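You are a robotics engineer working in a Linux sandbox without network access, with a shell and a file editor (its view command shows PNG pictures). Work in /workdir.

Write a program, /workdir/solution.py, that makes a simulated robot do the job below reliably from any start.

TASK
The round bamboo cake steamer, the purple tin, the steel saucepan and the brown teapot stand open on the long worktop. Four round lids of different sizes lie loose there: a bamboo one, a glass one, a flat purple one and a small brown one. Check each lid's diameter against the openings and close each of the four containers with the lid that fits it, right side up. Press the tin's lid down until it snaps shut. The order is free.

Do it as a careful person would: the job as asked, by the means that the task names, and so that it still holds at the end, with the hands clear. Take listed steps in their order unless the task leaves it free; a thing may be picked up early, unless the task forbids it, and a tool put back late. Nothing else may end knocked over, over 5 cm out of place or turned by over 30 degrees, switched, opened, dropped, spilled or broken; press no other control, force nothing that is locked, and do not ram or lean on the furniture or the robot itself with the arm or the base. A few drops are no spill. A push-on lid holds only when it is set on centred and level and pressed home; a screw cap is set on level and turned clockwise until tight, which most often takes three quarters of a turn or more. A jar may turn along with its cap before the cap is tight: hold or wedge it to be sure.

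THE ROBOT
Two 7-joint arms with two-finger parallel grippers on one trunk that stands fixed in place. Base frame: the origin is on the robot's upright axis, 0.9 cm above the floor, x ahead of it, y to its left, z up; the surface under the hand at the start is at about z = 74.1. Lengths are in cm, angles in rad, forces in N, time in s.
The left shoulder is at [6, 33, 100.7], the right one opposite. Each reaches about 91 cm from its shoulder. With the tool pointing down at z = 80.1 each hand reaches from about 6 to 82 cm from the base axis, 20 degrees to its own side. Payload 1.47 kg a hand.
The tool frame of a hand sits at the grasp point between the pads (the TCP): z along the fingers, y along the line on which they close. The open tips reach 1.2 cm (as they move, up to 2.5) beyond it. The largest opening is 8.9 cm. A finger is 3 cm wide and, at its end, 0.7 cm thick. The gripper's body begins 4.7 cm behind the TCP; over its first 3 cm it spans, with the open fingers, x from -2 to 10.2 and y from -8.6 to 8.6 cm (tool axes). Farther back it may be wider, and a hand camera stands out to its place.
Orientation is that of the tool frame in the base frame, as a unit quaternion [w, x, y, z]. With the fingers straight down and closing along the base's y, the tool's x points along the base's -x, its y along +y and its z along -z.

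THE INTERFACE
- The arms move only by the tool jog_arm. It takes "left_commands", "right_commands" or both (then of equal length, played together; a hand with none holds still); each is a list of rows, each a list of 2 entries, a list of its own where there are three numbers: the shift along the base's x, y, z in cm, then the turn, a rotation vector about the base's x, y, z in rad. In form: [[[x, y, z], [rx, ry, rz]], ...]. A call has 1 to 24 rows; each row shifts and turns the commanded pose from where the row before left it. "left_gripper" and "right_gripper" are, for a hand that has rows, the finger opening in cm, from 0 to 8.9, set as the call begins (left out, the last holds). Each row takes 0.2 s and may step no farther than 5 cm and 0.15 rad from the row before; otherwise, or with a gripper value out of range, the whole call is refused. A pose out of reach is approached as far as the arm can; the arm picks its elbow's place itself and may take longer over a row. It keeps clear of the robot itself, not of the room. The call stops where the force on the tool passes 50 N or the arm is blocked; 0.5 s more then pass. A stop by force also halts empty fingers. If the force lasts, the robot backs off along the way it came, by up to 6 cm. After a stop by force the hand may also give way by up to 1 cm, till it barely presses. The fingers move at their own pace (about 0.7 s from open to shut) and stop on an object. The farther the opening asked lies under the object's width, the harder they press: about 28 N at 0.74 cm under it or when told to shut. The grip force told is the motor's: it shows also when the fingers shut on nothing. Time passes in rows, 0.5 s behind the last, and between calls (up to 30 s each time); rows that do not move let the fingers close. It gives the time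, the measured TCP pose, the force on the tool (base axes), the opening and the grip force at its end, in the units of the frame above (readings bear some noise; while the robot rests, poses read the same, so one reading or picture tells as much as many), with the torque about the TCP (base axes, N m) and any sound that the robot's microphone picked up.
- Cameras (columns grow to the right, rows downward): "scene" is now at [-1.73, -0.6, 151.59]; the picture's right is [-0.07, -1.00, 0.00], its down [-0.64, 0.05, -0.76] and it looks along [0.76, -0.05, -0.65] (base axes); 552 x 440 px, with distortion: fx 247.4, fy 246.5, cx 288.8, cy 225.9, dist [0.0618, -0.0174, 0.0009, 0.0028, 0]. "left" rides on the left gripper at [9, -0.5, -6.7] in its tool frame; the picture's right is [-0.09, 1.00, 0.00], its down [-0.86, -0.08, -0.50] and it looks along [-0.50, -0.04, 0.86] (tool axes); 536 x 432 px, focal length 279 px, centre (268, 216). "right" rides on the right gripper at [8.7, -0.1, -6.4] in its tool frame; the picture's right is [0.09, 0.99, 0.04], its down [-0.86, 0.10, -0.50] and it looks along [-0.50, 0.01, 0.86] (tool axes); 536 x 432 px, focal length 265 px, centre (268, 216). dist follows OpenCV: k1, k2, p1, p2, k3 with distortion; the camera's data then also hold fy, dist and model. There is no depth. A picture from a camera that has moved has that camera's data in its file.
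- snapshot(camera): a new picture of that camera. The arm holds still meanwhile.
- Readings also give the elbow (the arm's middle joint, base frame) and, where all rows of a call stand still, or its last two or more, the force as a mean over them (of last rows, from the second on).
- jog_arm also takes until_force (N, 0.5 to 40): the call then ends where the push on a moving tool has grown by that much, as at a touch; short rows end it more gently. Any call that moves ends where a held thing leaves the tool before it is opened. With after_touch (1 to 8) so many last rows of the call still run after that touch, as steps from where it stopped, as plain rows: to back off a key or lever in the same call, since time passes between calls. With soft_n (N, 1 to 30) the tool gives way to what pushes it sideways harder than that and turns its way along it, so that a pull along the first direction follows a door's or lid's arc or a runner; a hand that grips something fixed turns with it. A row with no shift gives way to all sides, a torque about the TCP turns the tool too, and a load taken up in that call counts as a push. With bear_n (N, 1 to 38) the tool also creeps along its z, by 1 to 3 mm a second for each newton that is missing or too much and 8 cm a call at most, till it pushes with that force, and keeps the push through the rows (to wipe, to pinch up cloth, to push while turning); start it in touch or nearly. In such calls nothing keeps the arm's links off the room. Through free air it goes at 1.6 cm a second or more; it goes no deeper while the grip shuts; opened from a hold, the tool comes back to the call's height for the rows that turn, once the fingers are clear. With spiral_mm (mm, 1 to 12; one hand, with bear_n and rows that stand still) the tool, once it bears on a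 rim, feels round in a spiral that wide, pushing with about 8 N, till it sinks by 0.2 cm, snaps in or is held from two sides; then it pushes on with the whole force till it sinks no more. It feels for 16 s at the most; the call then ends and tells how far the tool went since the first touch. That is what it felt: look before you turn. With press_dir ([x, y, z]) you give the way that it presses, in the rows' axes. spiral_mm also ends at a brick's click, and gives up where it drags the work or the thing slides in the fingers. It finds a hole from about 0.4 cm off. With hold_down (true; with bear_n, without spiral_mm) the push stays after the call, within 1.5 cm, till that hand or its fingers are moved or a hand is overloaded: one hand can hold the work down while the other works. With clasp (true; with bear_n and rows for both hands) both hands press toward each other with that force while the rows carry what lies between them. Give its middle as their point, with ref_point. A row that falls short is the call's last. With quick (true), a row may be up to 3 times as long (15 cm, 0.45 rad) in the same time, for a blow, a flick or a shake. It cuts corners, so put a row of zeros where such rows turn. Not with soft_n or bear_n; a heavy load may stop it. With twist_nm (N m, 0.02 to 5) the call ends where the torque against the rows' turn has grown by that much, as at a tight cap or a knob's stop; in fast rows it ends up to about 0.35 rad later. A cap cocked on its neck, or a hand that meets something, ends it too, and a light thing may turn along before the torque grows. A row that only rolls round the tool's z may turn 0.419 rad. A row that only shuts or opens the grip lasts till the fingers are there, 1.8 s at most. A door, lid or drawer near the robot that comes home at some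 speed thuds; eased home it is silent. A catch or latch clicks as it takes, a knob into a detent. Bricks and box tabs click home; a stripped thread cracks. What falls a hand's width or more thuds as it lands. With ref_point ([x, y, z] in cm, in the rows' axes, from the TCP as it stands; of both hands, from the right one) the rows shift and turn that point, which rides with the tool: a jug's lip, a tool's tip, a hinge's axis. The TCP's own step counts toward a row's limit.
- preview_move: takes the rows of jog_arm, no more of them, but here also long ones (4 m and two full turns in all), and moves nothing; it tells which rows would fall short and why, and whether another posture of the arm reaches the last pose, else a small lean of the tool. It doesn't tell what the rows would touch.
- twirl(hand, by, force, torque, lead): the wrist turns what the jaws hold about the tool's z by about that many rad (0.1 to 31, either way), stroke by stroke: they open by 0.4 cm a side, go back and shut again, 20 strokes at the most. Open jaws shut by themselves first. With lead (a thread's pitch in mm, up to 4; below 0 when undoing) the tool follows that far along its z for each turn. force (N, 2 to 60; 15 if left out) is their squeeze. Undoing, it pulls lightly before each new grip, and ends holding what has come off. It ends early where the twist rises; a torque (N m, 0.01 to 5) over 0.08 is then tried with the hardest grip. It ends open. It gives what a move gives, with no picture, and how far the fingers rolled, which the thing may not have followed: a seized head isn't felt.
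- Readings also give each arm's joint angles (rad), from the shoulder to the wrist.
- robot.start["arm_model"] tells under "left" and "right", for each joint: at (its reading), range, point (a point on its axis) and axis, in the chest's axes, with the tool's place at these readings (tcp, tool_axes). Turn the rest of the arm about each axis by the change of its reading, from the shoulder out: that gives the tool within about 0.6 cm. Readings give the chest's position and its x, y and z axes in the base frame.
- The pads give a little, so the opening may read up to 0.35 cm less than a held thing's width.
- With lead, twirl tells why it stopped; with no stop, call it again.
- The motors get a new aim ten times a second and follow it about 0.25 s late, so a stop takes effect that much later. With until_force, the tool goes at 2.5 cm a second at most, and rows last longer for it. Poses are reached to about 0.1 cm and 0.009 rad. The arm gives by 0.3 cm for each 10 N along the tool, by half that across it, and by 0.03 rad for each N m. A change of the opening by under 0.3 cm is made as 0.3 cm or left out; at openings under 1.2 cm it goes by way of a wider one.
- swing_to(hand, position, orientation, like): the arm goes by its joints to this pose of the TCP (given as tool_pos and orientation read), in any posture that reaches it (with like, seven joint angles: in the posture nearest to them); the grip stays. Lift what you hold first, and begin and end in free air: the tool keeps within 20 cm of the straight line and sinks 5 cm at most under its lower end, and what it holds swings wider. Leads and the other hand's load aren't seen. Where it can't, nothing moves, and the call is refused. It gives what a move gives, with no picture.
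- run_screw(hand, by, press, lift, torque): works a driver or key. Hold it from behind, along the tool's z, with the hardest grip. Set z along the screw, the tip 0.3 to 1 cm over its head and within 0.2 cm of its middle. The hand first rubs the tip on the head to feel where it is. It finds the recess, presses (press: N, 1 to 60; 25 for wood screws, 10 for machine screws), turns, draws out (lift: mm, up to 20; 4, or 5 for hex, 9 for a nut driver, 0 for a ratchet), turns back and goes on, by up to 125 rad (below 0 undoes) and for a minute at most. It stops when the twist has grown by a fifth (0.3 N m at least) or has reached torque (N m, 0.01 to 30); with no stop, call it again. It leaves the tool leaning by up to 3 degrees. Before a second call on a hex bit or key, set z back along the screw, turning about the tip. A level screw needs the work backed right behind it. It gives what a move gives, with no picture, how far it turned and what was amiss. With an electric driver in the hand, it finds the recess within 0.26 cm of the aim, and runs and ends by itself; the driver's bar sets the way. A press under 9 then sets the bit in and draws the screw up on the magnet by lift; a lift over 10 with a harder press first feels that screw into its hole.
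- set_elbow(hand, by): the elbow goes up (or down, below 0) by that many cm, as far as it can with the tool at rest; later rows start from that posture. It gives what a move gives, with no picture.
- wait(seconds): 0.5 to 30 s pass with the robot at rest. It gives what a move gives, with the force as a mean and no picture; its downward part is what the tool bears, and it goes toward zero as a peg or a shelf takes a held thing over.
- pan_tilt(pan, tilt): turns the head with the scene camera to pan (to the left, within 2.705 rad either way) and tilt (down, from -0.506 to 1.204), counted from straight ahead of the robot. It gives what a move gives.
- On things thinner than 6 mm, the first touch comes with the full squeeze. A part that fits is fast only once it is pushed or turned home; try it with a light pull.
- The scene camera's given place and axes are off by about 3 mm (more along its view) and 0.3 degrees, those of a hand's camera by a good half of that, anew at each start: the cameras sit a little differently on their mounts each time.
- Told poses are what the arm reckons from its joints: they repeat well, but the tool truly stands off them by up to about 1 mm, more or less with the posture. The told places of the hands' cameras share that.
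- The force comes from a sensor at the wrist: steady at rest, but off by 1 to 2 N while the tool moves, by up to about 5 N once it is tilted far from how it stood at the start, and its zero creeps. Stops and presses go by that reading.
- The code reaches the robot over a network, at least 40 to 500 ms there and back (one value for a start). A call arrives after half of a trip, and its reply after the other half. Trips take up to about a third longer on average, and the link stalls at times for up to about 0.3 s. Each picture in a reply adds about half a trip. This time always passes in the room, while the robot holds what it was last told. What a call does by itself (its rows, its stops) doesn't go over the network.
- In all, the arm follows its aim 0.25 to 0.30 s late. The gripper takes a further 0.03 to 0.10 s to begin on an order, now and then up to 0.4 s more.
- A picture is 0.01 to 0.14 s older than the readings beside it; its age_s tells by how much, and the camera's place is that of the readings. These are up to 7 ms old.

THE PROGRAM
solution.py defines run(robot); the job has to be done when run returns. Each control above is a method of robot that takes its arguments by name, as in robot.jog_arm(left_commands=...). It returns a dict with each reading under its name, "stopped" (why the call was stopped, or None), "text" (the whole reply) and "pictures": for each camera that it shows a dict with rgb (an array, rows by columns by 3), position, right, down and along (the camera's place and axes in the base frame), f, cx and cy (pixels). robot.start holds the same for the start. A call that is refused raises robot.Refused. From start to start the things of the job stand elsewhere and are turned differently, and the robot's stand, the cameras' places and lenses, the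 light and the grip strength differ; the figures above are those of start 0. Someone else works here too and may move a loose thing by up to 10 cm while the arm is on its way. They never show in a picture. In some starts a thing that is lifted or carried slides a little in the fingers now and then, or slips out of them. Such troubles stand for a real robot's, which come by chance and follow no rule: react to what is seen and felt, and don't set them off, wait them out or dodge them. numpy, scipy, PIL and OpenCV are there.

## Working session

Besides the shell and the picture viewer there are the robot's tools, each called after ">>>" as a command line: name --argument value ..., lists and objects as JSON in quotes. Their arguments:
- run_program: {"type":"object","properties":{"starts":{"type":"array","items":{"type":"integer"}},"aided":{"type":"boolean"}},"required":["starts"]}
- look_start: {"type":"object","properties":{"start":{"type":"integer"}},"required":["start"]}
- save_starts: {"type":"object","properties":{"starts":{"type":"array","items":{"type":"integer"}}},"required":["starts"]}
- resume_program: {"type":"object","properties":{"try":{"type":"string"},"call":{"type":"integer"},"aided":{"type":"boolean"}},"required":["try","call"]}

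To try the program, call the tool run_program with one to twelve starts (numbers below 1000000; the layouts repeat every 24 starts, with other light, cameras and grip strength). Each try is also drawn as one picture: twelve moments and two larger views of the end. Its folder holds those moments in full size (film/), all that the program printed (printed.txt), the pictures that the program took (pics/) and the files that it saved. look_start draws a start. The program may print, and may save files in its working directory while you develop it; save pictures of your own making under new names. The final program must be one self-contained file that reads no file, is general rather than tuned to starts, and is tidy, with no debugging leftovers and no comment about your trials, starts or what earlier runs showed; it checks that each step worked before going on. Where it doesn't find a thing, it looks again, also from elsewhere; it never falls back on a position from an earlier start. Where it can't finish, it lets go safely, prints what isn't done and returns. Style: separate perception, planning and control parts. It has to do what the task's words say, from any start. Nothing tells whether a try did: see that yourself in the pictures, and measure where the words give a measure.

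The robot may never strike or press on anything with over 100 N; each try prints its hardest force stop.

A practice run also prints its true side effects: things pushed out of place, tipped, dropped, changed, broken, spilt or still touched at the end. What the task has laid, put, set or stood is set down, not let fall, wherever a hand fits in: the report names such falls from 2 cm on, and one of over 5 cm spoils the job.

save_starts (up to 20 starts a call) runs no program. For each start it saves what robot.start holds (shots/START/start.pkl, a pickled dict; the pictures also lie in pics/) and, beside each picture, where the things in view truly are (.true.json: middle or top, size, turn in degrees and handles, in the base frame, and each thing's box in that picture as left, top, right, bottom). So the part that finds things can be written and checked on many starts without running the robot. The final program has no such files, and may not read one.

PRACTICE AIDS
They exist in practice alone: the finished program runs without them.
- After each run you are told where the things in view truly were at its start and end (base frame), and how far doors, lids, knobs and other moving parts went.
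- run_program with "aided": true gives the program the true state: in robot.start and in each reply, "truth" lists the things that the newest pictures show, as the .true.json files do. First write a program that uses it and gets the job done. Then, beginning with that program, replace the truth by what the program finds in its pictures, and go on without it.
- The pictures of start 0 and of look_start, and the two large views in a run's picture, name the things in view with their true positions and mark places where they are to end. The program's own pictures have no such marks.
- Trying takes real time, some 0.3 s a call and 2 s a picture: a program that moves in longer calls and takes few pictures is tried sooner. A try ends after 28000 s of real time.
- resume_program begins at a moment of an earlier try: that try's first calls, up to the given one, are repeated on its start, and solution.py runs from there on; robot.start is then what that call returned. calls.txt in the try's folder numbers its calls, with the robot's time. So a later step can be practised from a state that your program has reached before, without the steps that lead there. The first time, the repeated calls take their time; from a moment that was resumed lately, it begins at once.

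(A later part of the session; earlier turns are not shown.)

```bash
cd /workdir && cat src/30_perception.py
```

```text
# ------------------------------------------------------------------ perception

FAINTEST_EDGE = 0.008   # the change of colour in a pixel, where white is 1
MOUNT_ERROR = {"left": 0.2, "right": 0.2, "scene": 0.7}    # how far off a camera may see a place
EDGE_ERROR = 2.0        # pixels; generous, since the errors of neighbouring edge points go together
LEAST_SUPPORT = 0.45
LOOP_TOP = 5.05
WORKTOP_MIDDLE = np.array([60.0, 0.0, 75.0])    # roughly: where the first search is centred
ANYWHERE = 70.0
NEARBY = 13.0           # somewhat farther than someone else moves a thing
ASKEW = 0.05            # about how far a lid may lean in the fingers or on a rim


class View:
    """A picture, the camera that took it, and which parts of it are hidden by the robot."""

    def __init__(self, camera, picture):
        self.camera = camera
        self.position = np.array(picture["position"], float)
        self.axes = np.array([picture[axis] for axis in ("right", "down", "along")], float)
        self.focal = np.array([picture["f"], picture.get("fy", picture["f"])], float)
        self.middle = np.array([picture["cx"], picture["cy"]], float) - 0.5
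        self.distortion = np.array(picture.get("dist", np.zeros(5)), float)
        rgb = np.asarray(picture["rgb"], np.float32)
        self.colours = cv2.GaussianBlur(rgb / max(np.percentile(rgb, 99), 1.0), (0, 0), 0.7).astype(np.float32)
        self.clear = np.ones(rgb.shape[:2], np.float32)

    def _bend(self, flat):
        """Apply the lens's distortion."""
        if not self.distortion.any():
            return flat
        k1, k2, p1, p2, k3 = self.distortion
        x, y = np.moveaxis(flat, -1, 0)
        r2 = np.minimum(x * x + y * y, 3.0)
        radial = 1 + r2 * (k1 + r2 * (k2 + r2 * k3))
        return np.stack([x * radial + 2 * p1 * x * y + p2 * (r2 + 2 * x * x),
                         y * radial + 2 * p2 * x * y + p1 * (r2 + 2 * y * y)], -1)

    def project(self, points):
        local = (np.asarray(points) - self.position) @ self.axes.T
        return self._bend(local[..., :2] / np.maximum(local[..., 2:], 0.1)) * self.focal + self.middle

    def pixels_per_cm(self, point):
        return self.focal[0] / max(np.linalg.norm(point - self.position), 5.0)

    def facing(self, circle):
        """How squarely an upright wall along this circle faces the camera, from -1 to 1."""
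        sights = self.position - circle
        return (sights[:, 0] * np.cos(AROUND) + sights[:, 1] * np.sin(AROUND)) / np.linalg.norm(sights, axis=1)

    def rays(self, pixels):
        """Unit vectors along which these pixels look."""
        flat = bent = (pixels - self.middle) / self.focal
        for _ in range(4):
            flat = flat + bent - self._bend(flat)
        rays = np.column_stack([flat, np.ones(len(flat))]) @ self.axes
        return rays / np.linalg.norm(rays, axis=1, keepdims=True)

    def on_level(self, rays, z):
        """Where these rays meet the level plane at this height."""
        return self.position + rays * (z - self.position[2]) / np.minimum(rays[:, 2:], -0.01)

    def outline(self, points):
        return cv2.convexHull(np.clip(self.project(points), -1e4, 1e4).round().astype(np.int32))

    def hide_balls(self, centres, radii):
        rows, columns = self.clear.shape
        grid = np.mgrid[1.5:rows:4, 1.5:columns:4][::-1]
        offsets = centres - self.position
        tangents = np.sum(offsets ** 2, axis=1) - radii ** 2
        outside = tangents > 0
        hit = self.rays(grid.reshape(2, -1).T) @ offsets[outside].T > np.sqrt(tangents[outside])
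        free = ~hit.any(axis=1).reshape(grid.shape[1:])
        self.clear *= cv2.resize(free.astype(np.float32), (columns, rows))

    def hide_thing(self, thing):
        cv2.fillConvexPoly(self.clear, self.outline(thing.hull(0.35)), 0.0)

    def colours_at(self, pixels):
        return self._read(self.colours, pixels).reshape(*pixels.shape[:-1], 3)

    def shows(self, pixels):
        return self._read(self.clear, pixels).reshape(pixels.shape[:-1]) > 0.9

    @staticmethod
    def _read(layer, pixels):
        return cv2.remap(layer, pixels.reshape(len(pixels), -1, 2).astype(np.float32), None, cv2.INTER_LINEAR)

    @cached_property
    def gradients(self):
        return [cv2.Scharr(self.colours, -1, *order, scale=1 / 32) for order in ((1, 0), (0, 1))]

    @cached_property
    def edges(self):
        """The rays through the pixels on edges, and the rays one pixel farther along each edge."""
        dx, dy = self.gradients
        grain = max(np.median(np.hypot(dx, dy).max(axis=2)), 0.003)
        thin = cv2.Canny(*((d / grain * 100).astype(np.int16) for d in (dx, dy)), 200, 350, L2gradient=True)
        rows, columns = np.nonzero((thin > 0) & (self.clear > 0.9))
        cos2, sin2 = (cv2.GaussianBlur(part.sum(axis=2), (0, 0), 1.5)[rows, columns]
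                      for part in (dx * dx - dy * dy, 2 * dx * dy))
        across = np.arctan2(sin2, cos2) / 2
        pixels = np.column_stack([columns, rows])
        return self.rays(pixels), self.rays(pixels + np.column_stack([-np.sin(across), np.cos(across)]))


class Trace:
    """What one view shows along short spokes across one ring of a thing: the edge points near it."""

    def __init__(self, view, thing, ring, leeway):
        self.view, self.ring = view, ring
        self.pixels = self._pixels(thing)
        tangents = np.roll(self.pixels, -1, axis=0) - np.roll(self.pixels, 1, axis=0)
        self.outward = tangents[:, ::-1] * [-1, 1] / (np.linalg.norm(tangents, axis=1, keepdims=True) + 1e-9)
        self.reach = max(leeway * view.pixels_per_cm(thing.centre), 2.0)
        self.steps = np.arange(-np.ceil(self.reach) - 3, np.ceil(self.reach) + 3.1, 0.5)
        spokes = self.pixels[:, None] + self.steps[:, None] * self.outward[:, None]
        self.in_view = view.shows(spokes[:, np.abs(self.steps) <= 2]).all(axis=1)
        if ring.walled:
            self.in_view &= view.facing(thing.circle(ring.radius, ring.height)) < 0.0
        colours = gaussian_filter1d(view.colours_at(spokes), 0.7, axis=0, mode="wrap")
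        if ring.line:
            change = -8 * gaussian_filter1d(colours, 2.0, axis=1, order=2, mode="nearest", truncate=6)
        else:
            change = -2 * gaussian_filter1d(colours, 1.4, axis=1, order=1, mode="nearest")
        strength = change @ ring.tint if ring.tint else np.sqrt(np.mean(change ** 2, axis=2))
        self.strength = np.maximum(strength, 0) * view.shows(spokes)

    def _pixels(self, thing):
        return self.view.project(thing.circle(self.ring.radius, self.ring.height))

    def crossings(self, thing):
        """How far out, in pixels, this thing's ring would cross each spoke."""
        return np.sum((self._pixels(thing) - self.pixels) * self.outward, axis=1)

    @cached_property
    def edge(self):
        """Which spokes cross an edge, and how far out."""
        before, here, after = self.strength[:, :-2], self.strength[:, 1:-1], self.strength[:, 2:]
        steps = self.steps[1:-1]
        peaks = here * ((here >= before) & (here > after) & (np.abs(steps) <= self.reach))
        best = (np.arange(len(peaks)), np.argmax(peaks * np.exp(-(steps / self.reach) ** 2), axis=1))
        between = (after[best] - before[best]) / np.maximum(2 * here[best] - before[best] - after[best], 1e-9)
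        return self.in_view & (peaks[best] > FAINTEST_EDGE), steps[best[1]] + between / 4

    def misses(self, thing):
        found, places = self.edge
        return (self.crossings(thing) - places)[found]

    def hits(self, thing):
        found, places = self.edge
        return found & (np.abs(self.crossings(thing) - places) < 0.8)


def align(view, thing, leeway, growth):
    """The thing, shifted and sized within these limits so that its rings meet the most edges in the view."""
    grid = np.mgrid[-8:9, -8:9, -4:5].reshape(3, -1).T
    cell = leeway / 8

    def changed(cells):
        return replace(thing, centre=thing.centre + cell * level(cells), scale=thing.scale + growth * cells[2] / 4)

    scores = -0.02 * np.sum(grid ** 2, axis=1)
    for ring in thing.kind.rings:
        trace = Trace(view, thing, ring, 1.5 * leeway + growth * thing.radius)
        edginess = gaussian_filter1d(trace.strength ** 2 / (trace.strength ** 2 + 9 * FAINTEST_EDGE ** 2),
                                     0.5 + cell * view.pixels_per_cm(thing.centre), axis=1)
        crossings = grid @ np.array([trace.crossings(changed(unit)) for unit in np.eye(3)])
        columns = np.clip(np.round(2 * (crossings - trace.steps[0])), 0, len(trace.steps) - 1).astype(int)
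        scores += edginess[np.arange(len(edginess)), columns].sum(axis=1)
    return changed(grid[np.argmax(scores)])


def fit(guess, views, leeway=0.8, height=0.5, size=0.002, lean=0.0):
    """Fit a thing's rings to the views. Height, size and lean tell how unsure the guess is of these.

    Each camera may see the thing in a slightly different place; the result lies between them.
    """
    cameras = sorted({view.camera for view in views})
    mounts = np.repeat([MOUNT_ERROR[camera] for camera in cameras], 3) * (len(cameras) > 1)
    spreads = np.array([5.0, 5.0, height, size, lean, lean, *mounts])
    unknowns = np.flatnonzero(spreads)

    def placed(state, camera=None):
        change = state * spreads
        shift = change[6:].reshape(-1, 3)[cameras.index(camera)] if camera else 0.0
        return replace(guess, centre=guess.centre + change[:3] + shift, scale=guess.scale + change[3],
                       lean=tuple(change[4:6]))

    def misses(state):
        things = {camera: placed(state, camera) for camera in cameras}
        return np.concatenate([trace.misses(things[trace.view.camera]) for trace in traces])

    state = np.zeros(len(spreads))
    expected = [align(view, guess, leeway, 2 * np.hypot(size, height / np.linalg.norm(guess.centre - view.position)))
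                for view in views]
    widest = 0.15 + lean * guess.radius
    for share, tolerance in ((1.0, 2.0), (0.7, 1.2), (0.4, 0.8), (0.0, 0.6)):
        traces = [Trace(view, thing, ring, share * widest)
                  for view, thing in zip(views, expected) for ring in guess.kind.rings]
        for _ in range(2):
            miss = misses(state)
            slopes = np.column_stack([(misses(state + 1e-3 * unit) - miss) / 1e-3
                                      for unit in np.eye(len(state))[unknowns]])
            step = np.zeros(len(unknowns))
            for slack in tolerance * np.array([4, 2, 1, 1]):
                weighted = slopes.T / (1 + ((miss + slopes @ step) / slack) ** 2) / EDGE_ERROR ** 2
                step = -np.linalg.solve(weighted @ slopes + np.eye(len(step)), weighted @ miss + state[unknowns])
            state[unknowns] += step
        expected = [placed(state, view.camera) for view in views]
    hits = np.array([trace.hits(placed(state, trace.view.camera)) for trace in traces])
    in_view = max(sum(trace.in_view.sum() for trace in traces), 1)
    return replace(placed(state), support=hits.sum() / in_view, cover=hits.any(axis=0).mean())


def votes_for_centre(guess, views, bins):
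    """How much edge curves round each cell near the guess as its first ring would."""
    votes = np.zeros((len(bins) - 1, len(bins) - 1))
    for view in views:
        rays, next_rays = view.edges
        points = view.on_level(rays, guess.centre[2])
        along = view.on_level(next_rays, guess.centre[2]) - points
        lengths = np.linalg.norm(along, axis=1) + 1e-9
        for side in (-1, 1):
            offsets = points + side * guess.radius * np.cross(along, UP) / lengths[:, None] - guess.centre
            votes += np.histogram2d(offsets[:, 0], offsets[:, 1], bins, weights=np.minimum(lengths, 0.3))[0]
    return cv2.GaussianBlur(votes, (0, 0), 1.3) - cv2.GaussianBlur(votes, (0, 0), 4.0)


def likely_places(guess, views, distance, height, size):
    """The likeliest places for the thing within this distance of the guess."""
    bins = np.arange(-distance, distance + 0.1, 0.5)
    variants = [replace(guess.shifted(rise * UP), scale=guess.scale + growth)
                for rise in ((-height, 0, height) if height > 0.5 else (0,))
                for growth in ((-size, 0, size) if size > 0.01 else (0,))]
    votes = np.array([votes_for_centre(variant, views, bins) for variant in variants])
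    most = votes.max(axis=0)
    peaks = np.argwhere((most > 0) & (most == cv2.dilate(most, np.ones((9, 9)))))
    peaks = peaks[np.argsort(-most[tuple(peaks.T)])[:5]]
    return [variants[np.argmax(votes[:, i, j])].shifted(level(bins[[i, j]] + 0.25)) for i, j in peaks]


def has_its_colour(thing, views):
    """False if the views show a colour there that the thing does not have."""
    paint = thing.kind.paint
    circle = thing.circle(paint.radius, paint.height)
    colours = []
    for view in views:
        pixels = view.project(circle)
        colours.extend(view.colours_at(pixels)[view.shows(pixels) & (not paint.on_wall or view.facing(circle) > 0.2)])
    if len(colours) < 15:
        return True
    hue, saturation, _ = colorsys.rgb_to_hsv(*np.median(colours, axis=0))
    return all(low <= value <= high for value, (low, high) in zip((360 * hue, saturation), paint.colour))


def find(guess, views, distance=0.0, height=0.4, size=0.002, lean=0.0, cover=0.4):
    """The thing as the views show it, at the guess or within this distance of it, or else None."""
    def confirmed(place):
        thing = fit(place, views, 0.8, height, size, lean)
        if (thing.support > LEAST_SUPPORT and thing.cover > cover and has_its_colour(thing, views)
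                and abs(thing.foot[2] - guess.foot[2]) < 0.5 + 1.5 * height
                and abs(thing.scale - guess.scale) < 0.01 + 2 * size):
            return thing
        return None

    unmoved = confirmed(guess)
    if not distance or (unmoved and unmoved.support > 0.7):
        return unmoved
    things = [unmoved, *map(confirmed, likely_places(guess, views, distance, height, size))]
    return max(filter(None, things), key=lambda thing: thing.support * thing.cover, default=None)


def share_in_view(thing, views):
    """The share of the thing's first ring that at least one of the views could show."""
    ring = thing.kind.rings[0]
    circle = thing.circle(ring.radius, ring.height)
    return np.any([view.shows(view.project(circle)) for view in views], axis=0).mean()


def arms_turn(thing, views):
    """The heading in which a teapot's spout and handle stand out from it."""
    orange, seen = np.zeros((2, len(AROUND)))
    for view in views:
        for distance, _, bottom, top in thing.kind.arms:
            for height in np.linspace(bottom + 1, top - 1, 4):
                pixels = view.project(thing.circle(distance, height))
                red, _, blue = view.colours_at(pixels).T
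                orange += view.shows(pixels) * np.clip((red - blue) / (red + blue + 0.05), 0.1, 0.3)
                seen += view.shows(pixels)
    both_ends = np.prod(((orange + 0.2) / (seen + 1)).reshape(2, -1), axis=0)
    return AROUND[np.argmax(gaussian_filter1d(both_ends, 1, mode="wrap")
                            - gaussian_filter1d(both_ends, 6, mode="wrap"))]


def loop_turn(lid, view):
    """The heading of a lid's loop: the way along which the two edges of a plain strip run."""
    turns = np.arange(0, 180) * DEG
    along, across = np.mgrid[-1.7:1.71:0.1, -0.6:0.61:0.05]
    scores = []
    for turn in turns:
        strip = (along[..., None] * heading(turn) + across[..., None] * heading(turn + np.pi / 2)
                 + (LOOP_TOP - 0.15 * along[..., None] ** 2) * UP)
        light = view.colours_at(view.project(lid.foot + lid.scale * strip)) @ LIGHT
        edges = np.abs(np.diff(light, axis=1).mean(axis=0))
        roughness = np.abs(np.diff(light[:, 7:-7], axis=0)).mean()
        scores.append(np.sqrt(edges[:8].max() * edges[-8:].max()) - roughness)
    return turns[np.argmax(gaussian_filter1d(scores, 2.0, mode="wrap"))]


def change_at(thing, before, after):
    """How much the thing's edges differ between two views from one place: 0 if not, 1 if wholly."""
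    region = np.zeros_like(before.clear)
    cv2.fillConvexPoly(region, before.outline(thing.hull(1.0)), 1.0)
    region = region * cv2.erode(before.clear * after.clear, np.ones((3, 3))) > 0.9
    old, new = (np.stack(view.gradients, -1)[region] for view in (before, after))
    return np.sum((old - new) ** 2) / (np.sum(old ** 2 + new ** 2 + FAINTEST_EDGE ** 2) + 1e-9)


def with_turn(thing, views):
    """The thing with the heading of its loop or spout, if it has one, taken from the views."""
    if thing.kind.arms:
        return replace(thing, turn=arms_turn(thing, views))
    if thing.kind.handle and thing.kind.handle.is_loop:
        loop = thing.circle(2.0, LOOP_TOP)
        best = max(views, key=lambda view: view.shows(view.project(loop)).mean() ** 4 * view.pixels_per_cm(loop[0]))
        return replace(thing, turn=loop_turn(thing, best))
    return thing


class Worktop:
    """Keeps track of where the things are."""

    def __init__(self):
        self.things = {}
        self.middle = WORKTOP_MIDDLE

    def __getitem__(self, kind):
        return self.things[kind]

    def note(self, thing):
        self.things[thing.kind] = thing

    def among(self, kinds):
        return [self[kind] for kind in kinds if kind in self.things]

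    def others(self, kind):
        return [thing for thing in self.things.values() if thing.kind != kind]

    def beneath(self, kind):
        """The container on or over which this lid is, if any."""
        lid = self.things.get(kind)
        if kind in LIDS and lid and lid.foot[2] > self.middle[2] + 5.0:
            return next((container for container in self.among(CONTAINERS)
                         if level_distance(container.centre, lid.centre) < container.radius), None)
        return None

    def looseness(self, kind):
        """About how far this thing may lean."""
        return ASKEW if self.beneath(kind) else 0.0

    def uncovered(self):
        """All kinds of things but the containers whose rims lie under a lid."""
        covered = [container.kind for container in map(self.beneath, LIDS) if container]
        return [kind for kind in LIDS + CONTAINERS if kind not in covered]

    def follow(self, thing):
        """Note a thing's new place. A lid that has gone far at its height has gone with its container."""
        container, shift = self.beneath(thing.kind), thing.centre - self[thing.kind].centre
        if container and abs(shift[2]) < 1.5 and np.linalg.norm(shift) > 3.0:
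            self.note(container.shifted(level(shift)))
        self.note(thing)

    def note_release(self, lid):
        """Expect a lid that has left the hands on whatever was under it."""
        self.note(lid)
        container = self.beneath(lid.kind)
        z = lid.seated_on(container).foot[2] if container else self.middle[2]
        self.note(lid.standing_at(level(lid.foot) + z * UP))

    def search(self, views):
        """Look for everything all over the views, and tell which kinds were not found."""
        missing = [kind for kind in LIDS if not self._search_for(kind, views)]
        return missing + [kind for kind in CONTAINERS if kind in self.uncovered() and not self._search_for(kind, views)]

    def _search_for(self, kind, views):
        if kind in self.things:
            thing = next(filter(None, self._searches(self[kind], views)), None)
            if thing:
                self.follow(with_turn(thing, views))
        else:
            guess = Thing(kind, np.zeros(3)).standing_at(self.middle)
            thing = find(guess, views, ANYWHERE, height=0.5 if len(self.things) > 2 else 1.2, size=0.04, cover=0.6)
            if thing:
                self.note(with_turn(thing, views))
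                feet = [other.foot[2] for other in self.things.values() if not self.beneath(other.kind)]
                self.middle = level(self.middle) + np.median(feet) * UP
        return thing is not None

    def _searches(self, known, views):
        """Look for a known thing near its last place, then all over the worktop, and for a lid on the containers."""
        yield find(known, views, NEARBY, lean=self.looseness(known.kind), cover=0.55)
        yield find(known.standing_at(self.middle), views, ANYWHERE, cover=0.55)
        for container in self.among(CONTAINERS) if known.kind in LIDS else ():
            if container.kind in self.uncovered() and not find(container, views, cover=0.55):
                yield find(known.seated_on(container), views, container.radius, height=0.6, lean=ASKEW, cover=0.55)

    def notice_moves(self, views, but):
        """Follow what the views clearly show in a new place, and tell whether there was any such thing."""
        moved = False
        for known in self.among(self.uncovered()):
            if known.kind != but and share_in_view(known, views) > 0.7:
                thing = find(known, views, NEARBY, height=0.1, cover=0.5)
                if thing and thing.support > 0.6 and level_distance(thing.centre, known.centre) > 2.0:
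                    self.follow(known.shifted(level(thing.centre - known.centre)))
                    moved = True
        return moved
```

```bash
cd /workdir && cat src/40_planning.py
```

```text
# ------------------------------------------------------------------ planning

LONGEST_STRETCH = 63.6
TRAVEL_HEIGHT = 25.0            # of an empty hand above the worktop, clear of the tin
HEADROOM = 3.0                  # between a carried lid and what it passes over
CAMERA_DOWN = 30 * DEG          # the hand's tilt at which its camera looks straight down
PINCH_TILT = 15 * DEG           # keeps the wrist bent, and so away from its singular posture
CLASP_TILT = 45 * DEG
CLASP_GAP = 1.2                 # between each hand and a flat lid before they close in
PARKED = {hand: Pose(np.array([44.0, 35.0 * SIDE[hand], 112.0]), 0.0, CAMERA_DOWN) for hand in HANDS}
LOOKOUTS = [PARKED] + [{hand: Pose(np.array([x, y * SIDE[hand], z]), 0.0, CAMERA_DOWN) for hand in HANDS}
                       for x, y, z in ((62.0, 18.0, 112.0), (46.0, 16.0, 110.0), (64.0, 34.0, 114.0))]
NUDGES = [np.zeros(3)] + [0.3 * heading(angle * DEG) for angle in (0, 180, 90, 270)]


def match_lids(lids, containers):
    """For each kind of container, the lid whose diameter just covers its opening."""
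    overlaps = 2 * np.add.outer([-container.radius for container in containers], [lid.radius for lid in lids])
    rows, columns = linear_sum_assignment(np.minimum(np.abs(overlaps - 0.6), 3) ** 2)
    return {containers[i].kind: lids[j] for i, j in zip(rows, columns) if -0.9 < overlaps[i, j] < 2.0}


def cylinders(things):
    """The room that the things take up, as upright cylinders (x, y, radius, top)."""
    parts = []
    for thing in things:
        radius, height = thing.kind.body
        shapes = [(0.0, radius, height)] + [(0.0, 2.2, height + 2.7)] * bool(thing.kind.handle)
        shapes += [(end * distance, radius, top) for distance, radius, _, top in thing.kind.arms for end in (-1, 1)]
        for distance, radius, top in thing.scale * np.array(shapes):
            parts.append([*(thing.foot + distance * heading(thing.turn))[:2], radius, thing.foot[2] + top])
    return np.array(parts).reshape(-1, 4)


def gaps(lid, obstacles):
    """The level gap between the lid's edge and each of the cylinders."""
    return np.linalg.norm(obstacles[:, :2] - lid.centre[:2], axis=1) - obstacles[:, 2] - lid.radius


def clearance(pose, opening, obstacles):
    """How near the hand or its wrist comes to any of the cylinders."""
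    balls = np.vstack([hand_balls(opening), [(WRIST[0], y, WRIST[2], 6.0) for y in (-6.0, 0.0, 6.0)]])
    centres = pose.to_base(balls[:, :3])[:, None]
    beside = np.linalg.norm(centres[..., :2] - obstacles[:, :2], axis=2) - obstacles[:, 2]
    above = centres[..., 2] - obstacles[:, 3]
    return np.min(np.hypot(np.maximum(beside, 0), np.maximum(above, 0)) - balls[:, 3:], initial=99.0)


@dataclass(frozen=True)
class Grasp:
    """A way to take a lid: one hand pinches its handle, or two shut hands clasp its edge."""
    hands: tuple
    yaw: float
    tilt: float

    def poses(self, lid, above=0.0):
        foot, handle = lid.foot + above * UP, lid.kind.handle
        if handle:
            behind = handle.tip_behind * (45 * DEG - self.tilt) / (45 * DEG - PINCH_TILT)
            tips = foot + lid.scale * handle.tip_height * UP - behind * heading(self.yaw)
            return {self.hands[0]: Pose(foot, self.yaw, self.tilt).placing(lowest_tip(handle.width), tips)}
        to_left = (lid.radius + CLASP_GAP) * heading(self.yaw + np.pi / 2)
        return {hand: Pose(foot, self.yaw - side * 12 * DEG, self.tilt, -side * 20 * DEG)
                .placing(lowest_tip(0.0) + [0.0, side * FINGER_THICKNESS, 0.0], foot + side * to_left)
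                for hand, side in SIDE.items()}

    def turned(self, by):
        return replace(self, yaw=self.yaw + by)

    def turned_to(self, container):
        """The same hold, turned the way in which the arms reach the container best."""
        return replace(self, yaw=bearing(self.hands[0], container.centre)) if len(self.hands) == 1 else self

    def slack(self, lid, top):
        """How much farther the arms could stretch, from the lid up to this height."""
        return LONGEST_STRETCH - max(stretch(hand, each) for hand, pose in self.poses(lid).items()
                                     for each in (pose, pose.at_height(top)))

    def room(self, lid, obstacles):
        return min(clearance(pose, lid.kind.opening, obstacles) for pose in self.poses(lid).values())


def possible_grasps(lid):
    """Grasps for the lid, each with how awkward it is for the arms."""
    if not lid.kind.handle:
        for turn, lean in product(range(-30, 31, 10), (0, 4, 8, 12)):
            yield Grasp(HANDS, turn * DEG, CLASP_TILT + lean * DEG), (3 * abs(turn) + 4 * lean) * DEG
        return
    for hand, lean in product(HANDS, range(0, 36, 5)):
        ahead = bearing(hand, lid.centre)
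        turns = np.arange(-90, 91, 7.5) * DEG
        if lid.kind.handle.is_loop:
            turns = (lid.turn - ahead) % np.pi - np.array([0, np.pi])
        for turn in turns[np.abs(turns) < 105 * DEG]:
            yield Grasp((hand,), ahead + turn, PINCH_TILT + lean * DEG), abs(turn) + 4 * lean * DEG


def choose_grasp(lid, container, obstacles):
    """The easiest grasp that keeps clear of the other things and also reaches the container."""
    top = container.foot[2] + TRAVEL_HEIGHT
    options = []
    for grasp, awkwardness in possible_grasps(lid):
        slack = min(grasp.slack(lid, top), grasp.turned_to(container).slack(lid.seated_on(container), top))
        room = grasp.room(lid, obstacles)
        way = sum(level_distance(SHOULDER[grasp.hands[0]], thing.centre) for thing in (lid, container))
        if slack > 0 and room > 0:
            options.append((awkwardness + 0.1 * way + 0.4 * max(2.0 - slack, 0) + max(2.5 - room, 0) ** 2, grasp))
    if not options:
        raise StepFailed("no hand has the room and the reach for it")
    return min(options, key=lambda option: option[0])[1]


def way_out(lid, obstacles):
    """The shortest level shift that takes the lid out from under whatever overhangs it."""
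    tall = obstacles[obstacles[:, 3] > lid.foot[2] + 6.8]
    low = obstacles[obstacles[:, 3] > lid.foot[2] + 2.5]

    def gap(shift, parts):
        return np.min(gaps(lid.shifted(shift), parts), initial=99.0)

    def cost(shift):
        crowding = max(1.3 - gap(shift, tall), 0) + max(min(gap(0.0, low), 0.5) - gap(shift, low), 0)
        return 10 * crowding + np.linalg.norm(shift) + 0.7 * max(-shift[0], 0)

    return min((length * heading(angle) for length in np.arange(0, 12.1, 0.5) for angle in AROUND[::4]), key=cost)


def free_place(lid, obstacles):
    """The lid at the nearest place on its level where nothing else stands."""
    places = (lid.shifted(length * heading(angle)) for length in count(0.0, 0.5) for angle in AROUND[::4])
    return next(place for place in places
                if place.centre[0] > lid.centre[0] - 2.0 and np.all(gaps(place, obstacles) > 0.7))


def route(grasp, lid, container, obstacles):
    """Three stations, each a grasp with the lid in it: above its place, at the top of a ramp, over the container.

    The lid climbs no higher than it must, so that it cannot fall far.
    """
    shift, turn = level(container.centre - lid.centre), grasp.turned_to(container).yaw - grasp.yaw
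    room = min(grasp.room(lid, obstacles), 2.5)

    def station(share, rise):
        return grasp.turned(share * turn), lid.shifted(share * shift + rise * UP)

    def is_clear(turned, carried):
        tops = obstacles[gaps(carried, obstacles) < 1.2, 3]
        return np.all(tops + HEADROOM < carried.foot[2] + 0.25) and turned.room(carried, obstacles) >= room

    shares = np.linspace(0, 1, 25)
    rises = maximum_filter1d([next(rise for rise in count(0.0, 0.5) if is_clear(*station(share, rise)))
                              for share in shares], 3)
    steepness = np.max((rises[1:] - rises[0]) / shares[1:])
    ramp = (rises.max() - rises[0]) / steepness if steepness > 0 else 0.0
    return station(0.0, rises[0]), station(ramp, rises.max()), station(1.0, rises.max())


def reaching(hand, tips, least_tilt):
    """The pose with the shut finger tips at this place that leans no more than the arm's reach demands."""
    for tilt in np.arange(least_tilt, 66 * DEG, 3 * DEG):
        pose = Pose(tips, bearing(hand, tips), tilt).placing(lowest_tip(0.0), tips)
        if stretch(hand, pose) < LONGEST_STRETCH - 1.0:
            return pose
    raise StepFailed("it is out of reach")


def nearer_hand(thing):
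    return "left" if thing.centre[1] > 0 else "right"


def inspection_poses(hand, lid):
    """Two poses above a lid from which the hand's camera sees how it leans."""
    ahead = heading(bearing(hand, lid.centre))
    return [reaching(hand, lid.centre + height * UP - back * ahead, CAMERA_DOWN)
            for height, back in ((11.0, 1.0), (14.0, 11.0))]
```

```bash
cd /workdir && cat src/50_control.py
```

```text
# ------------------------------------------------------------------ control

MAX_ROWS = 24
NO_TURN = [0.0, 0.0, 0.0]
STILL = [[0.0, 0.0, 0.0], NO_TURN]
TOUCH = 3.0
SET_DOWN = 4.0
BUMP = 6.0
CLASP_FORCE = 10.0
HARDEST_PRESS = 37.0


class FellShort(StepFailed):
    """An arm could not follow its rows."""


class Arms:
    """Moves the hands, takes pictures and keeps the robot's latest readings."""

    def __init__(self, robot):
        self.robot = robot
        self.state = robot.start

    def pose(self, hand):
        return Pose.from_reading(self.state[hand + "_tool_pos"], self.state[hand + "_orientation"])

    def opening(self, hand):
        return self.state[hand + "_grip_width"]

    def force(self, hand):
        return np.array(self.state[hand + "_force"], float)

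    def view(self, camera):
        view = View(camera, self.robot.snapshot(camera=camera)["pictures"][camera])
        for hand in HANDS:
            elbow = np.array(self.state[hand + "_elbow"], float)
            view.hide_balls(*arm_balls(hand, self.pose(hand), self.opening(hand), elbow))
        return view

    def _call(self, control, **arguments):
        """Make one call. Tell whether an asked-for touch ended it; any other stop is a failure."""
        try:
            self.state = getattr(self.robot, control)(**arguments)
        except self.robot.Refused as refusal:
            raise StepFailed(f"a move was refused: {refusal}") from refusal
        stopped = self.state["stopped"]
        if stopped and "as was asked" not in stopped:
            raise StepFailed(stopped)
        if not stopped and "out of reach" in self.state["text"]:
            raise FellShort("a pose was out of reach")
        return bool(stopped)

    def jog(self, rows, opening=None, **options):
        """Play each hand's rows, and tell whether a touch ended them."""
        for first in range(0, len(next(iter(rows.values()))), MAX_ROWS):
            arguments = {hand + "_commands": rows[hand][first:first + MAX_ROWS] for hand in rows}
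            if opening is not None:
                arguments.update({hand + "_gripper": float(opening) for hand in rows})
            if self._call("jog_arm", **arguments, **options):
                return True
        return False

    def move(self, goals, stride=4.5, swing=0.14, **options):
        """Take each hand along a straight line to its pose, easing in and out."""
        starts = {hand: self.pose(hand) for hand in goals}
        strides = 0.0
        for hand, goal in goals.items():
            start = starts[hand]
            turn = abs(goal.yaw - start.yaw) + np.hypot(goal.tilt - start.tilt, goal.roll - start.roll)
            strides = max(strides, np.linalg.norm(goal.position - start.position) / stride, turn / swing)
        steps = np.array([0.5, *np.ones(max(int(np.ceil(strides)) - 1, 0)), 0.5])
        shares = np.concatenate([[0.0], np.cumsum(steps) / steps.sum()])
        rows = {}
        for hand, goal in goals.items():
            path = [starts[hand].toward(goal, share) for share in shares]
            rows[hand] = [[(b.position - a.position).tolist(),
                           Rotation.from_matrix(b.axes @ a.axes.T).as_rotvec().tolist()]
                          for a, b in zip(path, path[1:])]
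        return self.jog(rows, **options)

    def shift(self, shifts, stride=4.5, **options):
        """Shift each hand without turning it."""
        count = max(int(np.ceil(max(map(np.linalg.norm, shifts.values())) / stride)), 1)
        return self.jog({hand: [[(shift / count).tolist(), NO_TURN]] * count for hand, shift in shifts.items()},
                        **options)

    def set_opening(self, hand, opening):
        self.jog({hand: [STILL] * 4}, opening)

    def rise(self, hands, z):
        """Lift those of the hands that are under this height straight up to it."""
        goals = {hand: self.pose(hand).at_height(z) for hand in hands if self.pose(hand).position[2] < z - 0.5}
        for hand in goals:
            while stretch(hand, goals[hand]) > LONGEST_STRETCH + 0.5 and goals[hand].tilt < 70 * DEG:
                goals[hand] = replace(goals[hand], tilt=goals[hand].tilt + 2 * DEG)
        if goals:
            self.move(goals, stride=3.0)

    def travel(self, goals, z, opening=None):
        """Take the hands to their poses by way of this height, feeling their way down from it."""
        self.rise(goals, z)
        high = {hand: goal.at_height(max(goal.position[2], z)) for hand, goal in goals.items()}
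        self.move(high, opening=opening)
        if any(goal.position[2] < z - 0.3 for goal in goals.values()):
            self.descend(goals)

    def descend(self, goals):
        if self.move(goals, stride=1.0, until_force=BUMP):
            raise StepFailed("the hand met something on its way down")

    def unwind(self, hand):
        """In free air, bring a twisted upper arm back to the posture with the elbow on top."""
        if abs(self.state[hand + "_joint angles"][2]) < 0.45:
            return
        pose = self.pose(hand)
        ahead = bearing(hand, pose.position)
        like = [-SIDE[hand] * ahead, 0.0, 0.0, 2.0, 0.0, 0.8, SIDE[hand] * (pose.yaw - ahead)]
        with suppress(StepFailed):
            self._call("swing_to", hand=hand, position=pose.position.tolist(),
                       orientation=[float(part) for part in self.state[hand + "_orientation"]],
                       like=[float(angle) for angle in like])

    def face_worktop(self):
        """Aim the head, and roll both wrists, each the way that its joint allows, till the cameras lead."""
        self._call("pan_tilt", pan=0.0, tilt=0.78)
        turns = {hand: SIDE[hand] * ((np.pi / 2 - SIDE[hand] * self.pose(hand).yaw) % (2 * np.pi) - np.pi / 2)
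                 for hand in HANDS}
        count = max(int(np.ceil(max(map(abs, turns.values())) / 0.145)), 1)
        self.jog({hand: [[STILL[0], [0.0, 0.0, turn / count]]] * count for hand, turn in turns.items()})

    def press_till_snap(self, hand):
        """From just above a lid, press harder step by step, giving way sideways. Tell whether it snapped."""
        idle = self.force(hand)
        if not self.shift({hand: -3.0 * UP}, 0.25, until_force=TOUCH):
            raise StepFailed("the finger tips did not meet the lid")
        pressed, snapped = np.zeros(3), False
        while not snapped and pressed[2] > -6.0 and (push := self.force(hand) - idle)[2] < HARDEST_PRESS:
            step = 0.02 * level(push) - (0.4 if push[2] < 28.0 else 0.2) * UP
            self.jog({hand: [[step.tolist(), NO_TURN], STILL, STILL]})
            pressed += step
            snapped = any(sound in str(self.state.get("heard")) for sound in ("snap", "click"))
        self.shift({hand: UP - pressed}, 0.5)
        return snapped


class Hold:
    """A lid in the hands: where it is in them, and how it is moved."""

    def __init__(self, arms, grasp, lid):
        self.arms, self.grasp, self.hands = arms, grasp, grasp.hands
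        self.note(lid)

    def note(self, lid):
        """Take this as the lid's present place."""
        self._lid = lid
        self._in_hands = {hand: self.arms.pose(hand).to_tool(lid.centre) for hand in self.hands}

    @property
    def lid(self):
        places = [self.arms.pose(hand).to_base(point) for hand, point in self._in_hands.items()]
        return replace(self._lid, centre=np.mean(places, axis=0))

    def carry_to(self, foot, stride=3.0, **options):
        """Shift the lid to this place, and tell whether a touch ended the move."""
        return self.carry(foot - self.lid.foot, stride, **options)


class Pinch(Hold):
    """One hand holds a lid by its knob or loop."""

    def take(self, lid):
        arms, (hand,), goals = self.arms, self.hands, self.grasp.poses(lid)
        if arms.move(goals, stride=0.3, until_force=TOUCH):
            if arms.pose(hand).position[2] > goals[hand].position[2] + 1.4:
                raise StepFailed("the fingers came down on the handle")
            arms.shift({hand: 0.25 * UP})
        arms.set_opening(hand, 0.0)
        if abs(arms.opening(hand) - lid.scale * lid.kind.handle.width) > 0.45:
            raise StepFailed("the fingers did not close on the handle")
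        self.note(lid)

    def carry(self, shift, stride, **options):
        return self.arms.move({hand: self.arms.pose(hand).shifted(shift) for hand in self.hands}, stride, **options)

    def bring_over(self, container):
        self.grasp = self.grasp.turned_to(container)
        (hand,), place = self.hands, level(container.centre) + self.lid.centre[2] * UP
        goal = replace(self.arms.pose(hand), yaw=self.grasp.yaw).placing(self._in_hands[hand], place)
        self.arms.move({hand: goal}, stride=3.0, swing=0.1)

    def let_go(self):
        self.arms.set_opening(self.hands[0], self.lid.kind.handle.opening)


class Clasp(Hold):
    """The tips of both shut hands press a flat lid between them."""

    def _span(self):
        return self.arms.pose("left").position - self.arms.pose("right").position

    def _spread(self, by):
        self.arms.shift({hand: SIDE[hand] * by * heading(self.grasp.yaw + np.pi / 2) for hand in HANDS}, 0.3)

    def _press(self, shift, rows, **options):
        row = [(shift / rows).tolist(), NO_TURN]
        touched = self.arms.jog({hand: [row] * rows for hand in HANDS}, clasp=True, bear_n=CLASP_FORCE,
                                ref_point=(self._span() / 2).tolist(), **options)
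        if np.linalg.norm(self._span()) < 2 * self.lid.radius + 1.0:
            raise StepFailed("the lid is not between the hands")
        return touched

    def take(self, lid, on_worktop=True):
        self.arms.descend(self.grasp.poses(lid, 1.4 if on_worktop else 0.7))
        for hand in HANDS if on_worktop else ():
            if not self.arms.shift({hand: -2.0 * UP}, 0.15, until_force=TOUCH):
                raise StepFailed("the finger tips did not meet the worktop")
            self.arms.shift({hand: 0.25 * UP})
        if abs(self._span()[2]) > 0.6:
            raise StepFailed("a hand came down on the lid")
        self._spread(0.3 - CLASP_GAP)
        self._press(np.zeros(3), 6)
        self.note(lid)

    def carry(self, shift, stride, **options):
        goal = self.lid.centre + shift
        for _ in range(4):
            with suppress(FellShort):
                rest = goal - self.lid.centre
                return self._press(rest, int(np.linalg.norm(rest) / min(stride, 0.8)) + 1, **options)
        raise FellShort("the arms cannot carry the lid there")

    def bring_over(self, container):
        self.carry(level(container.centre - self.lid.centre), 3.0)

    def let_go(self):
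        self._spread(1.5)
```

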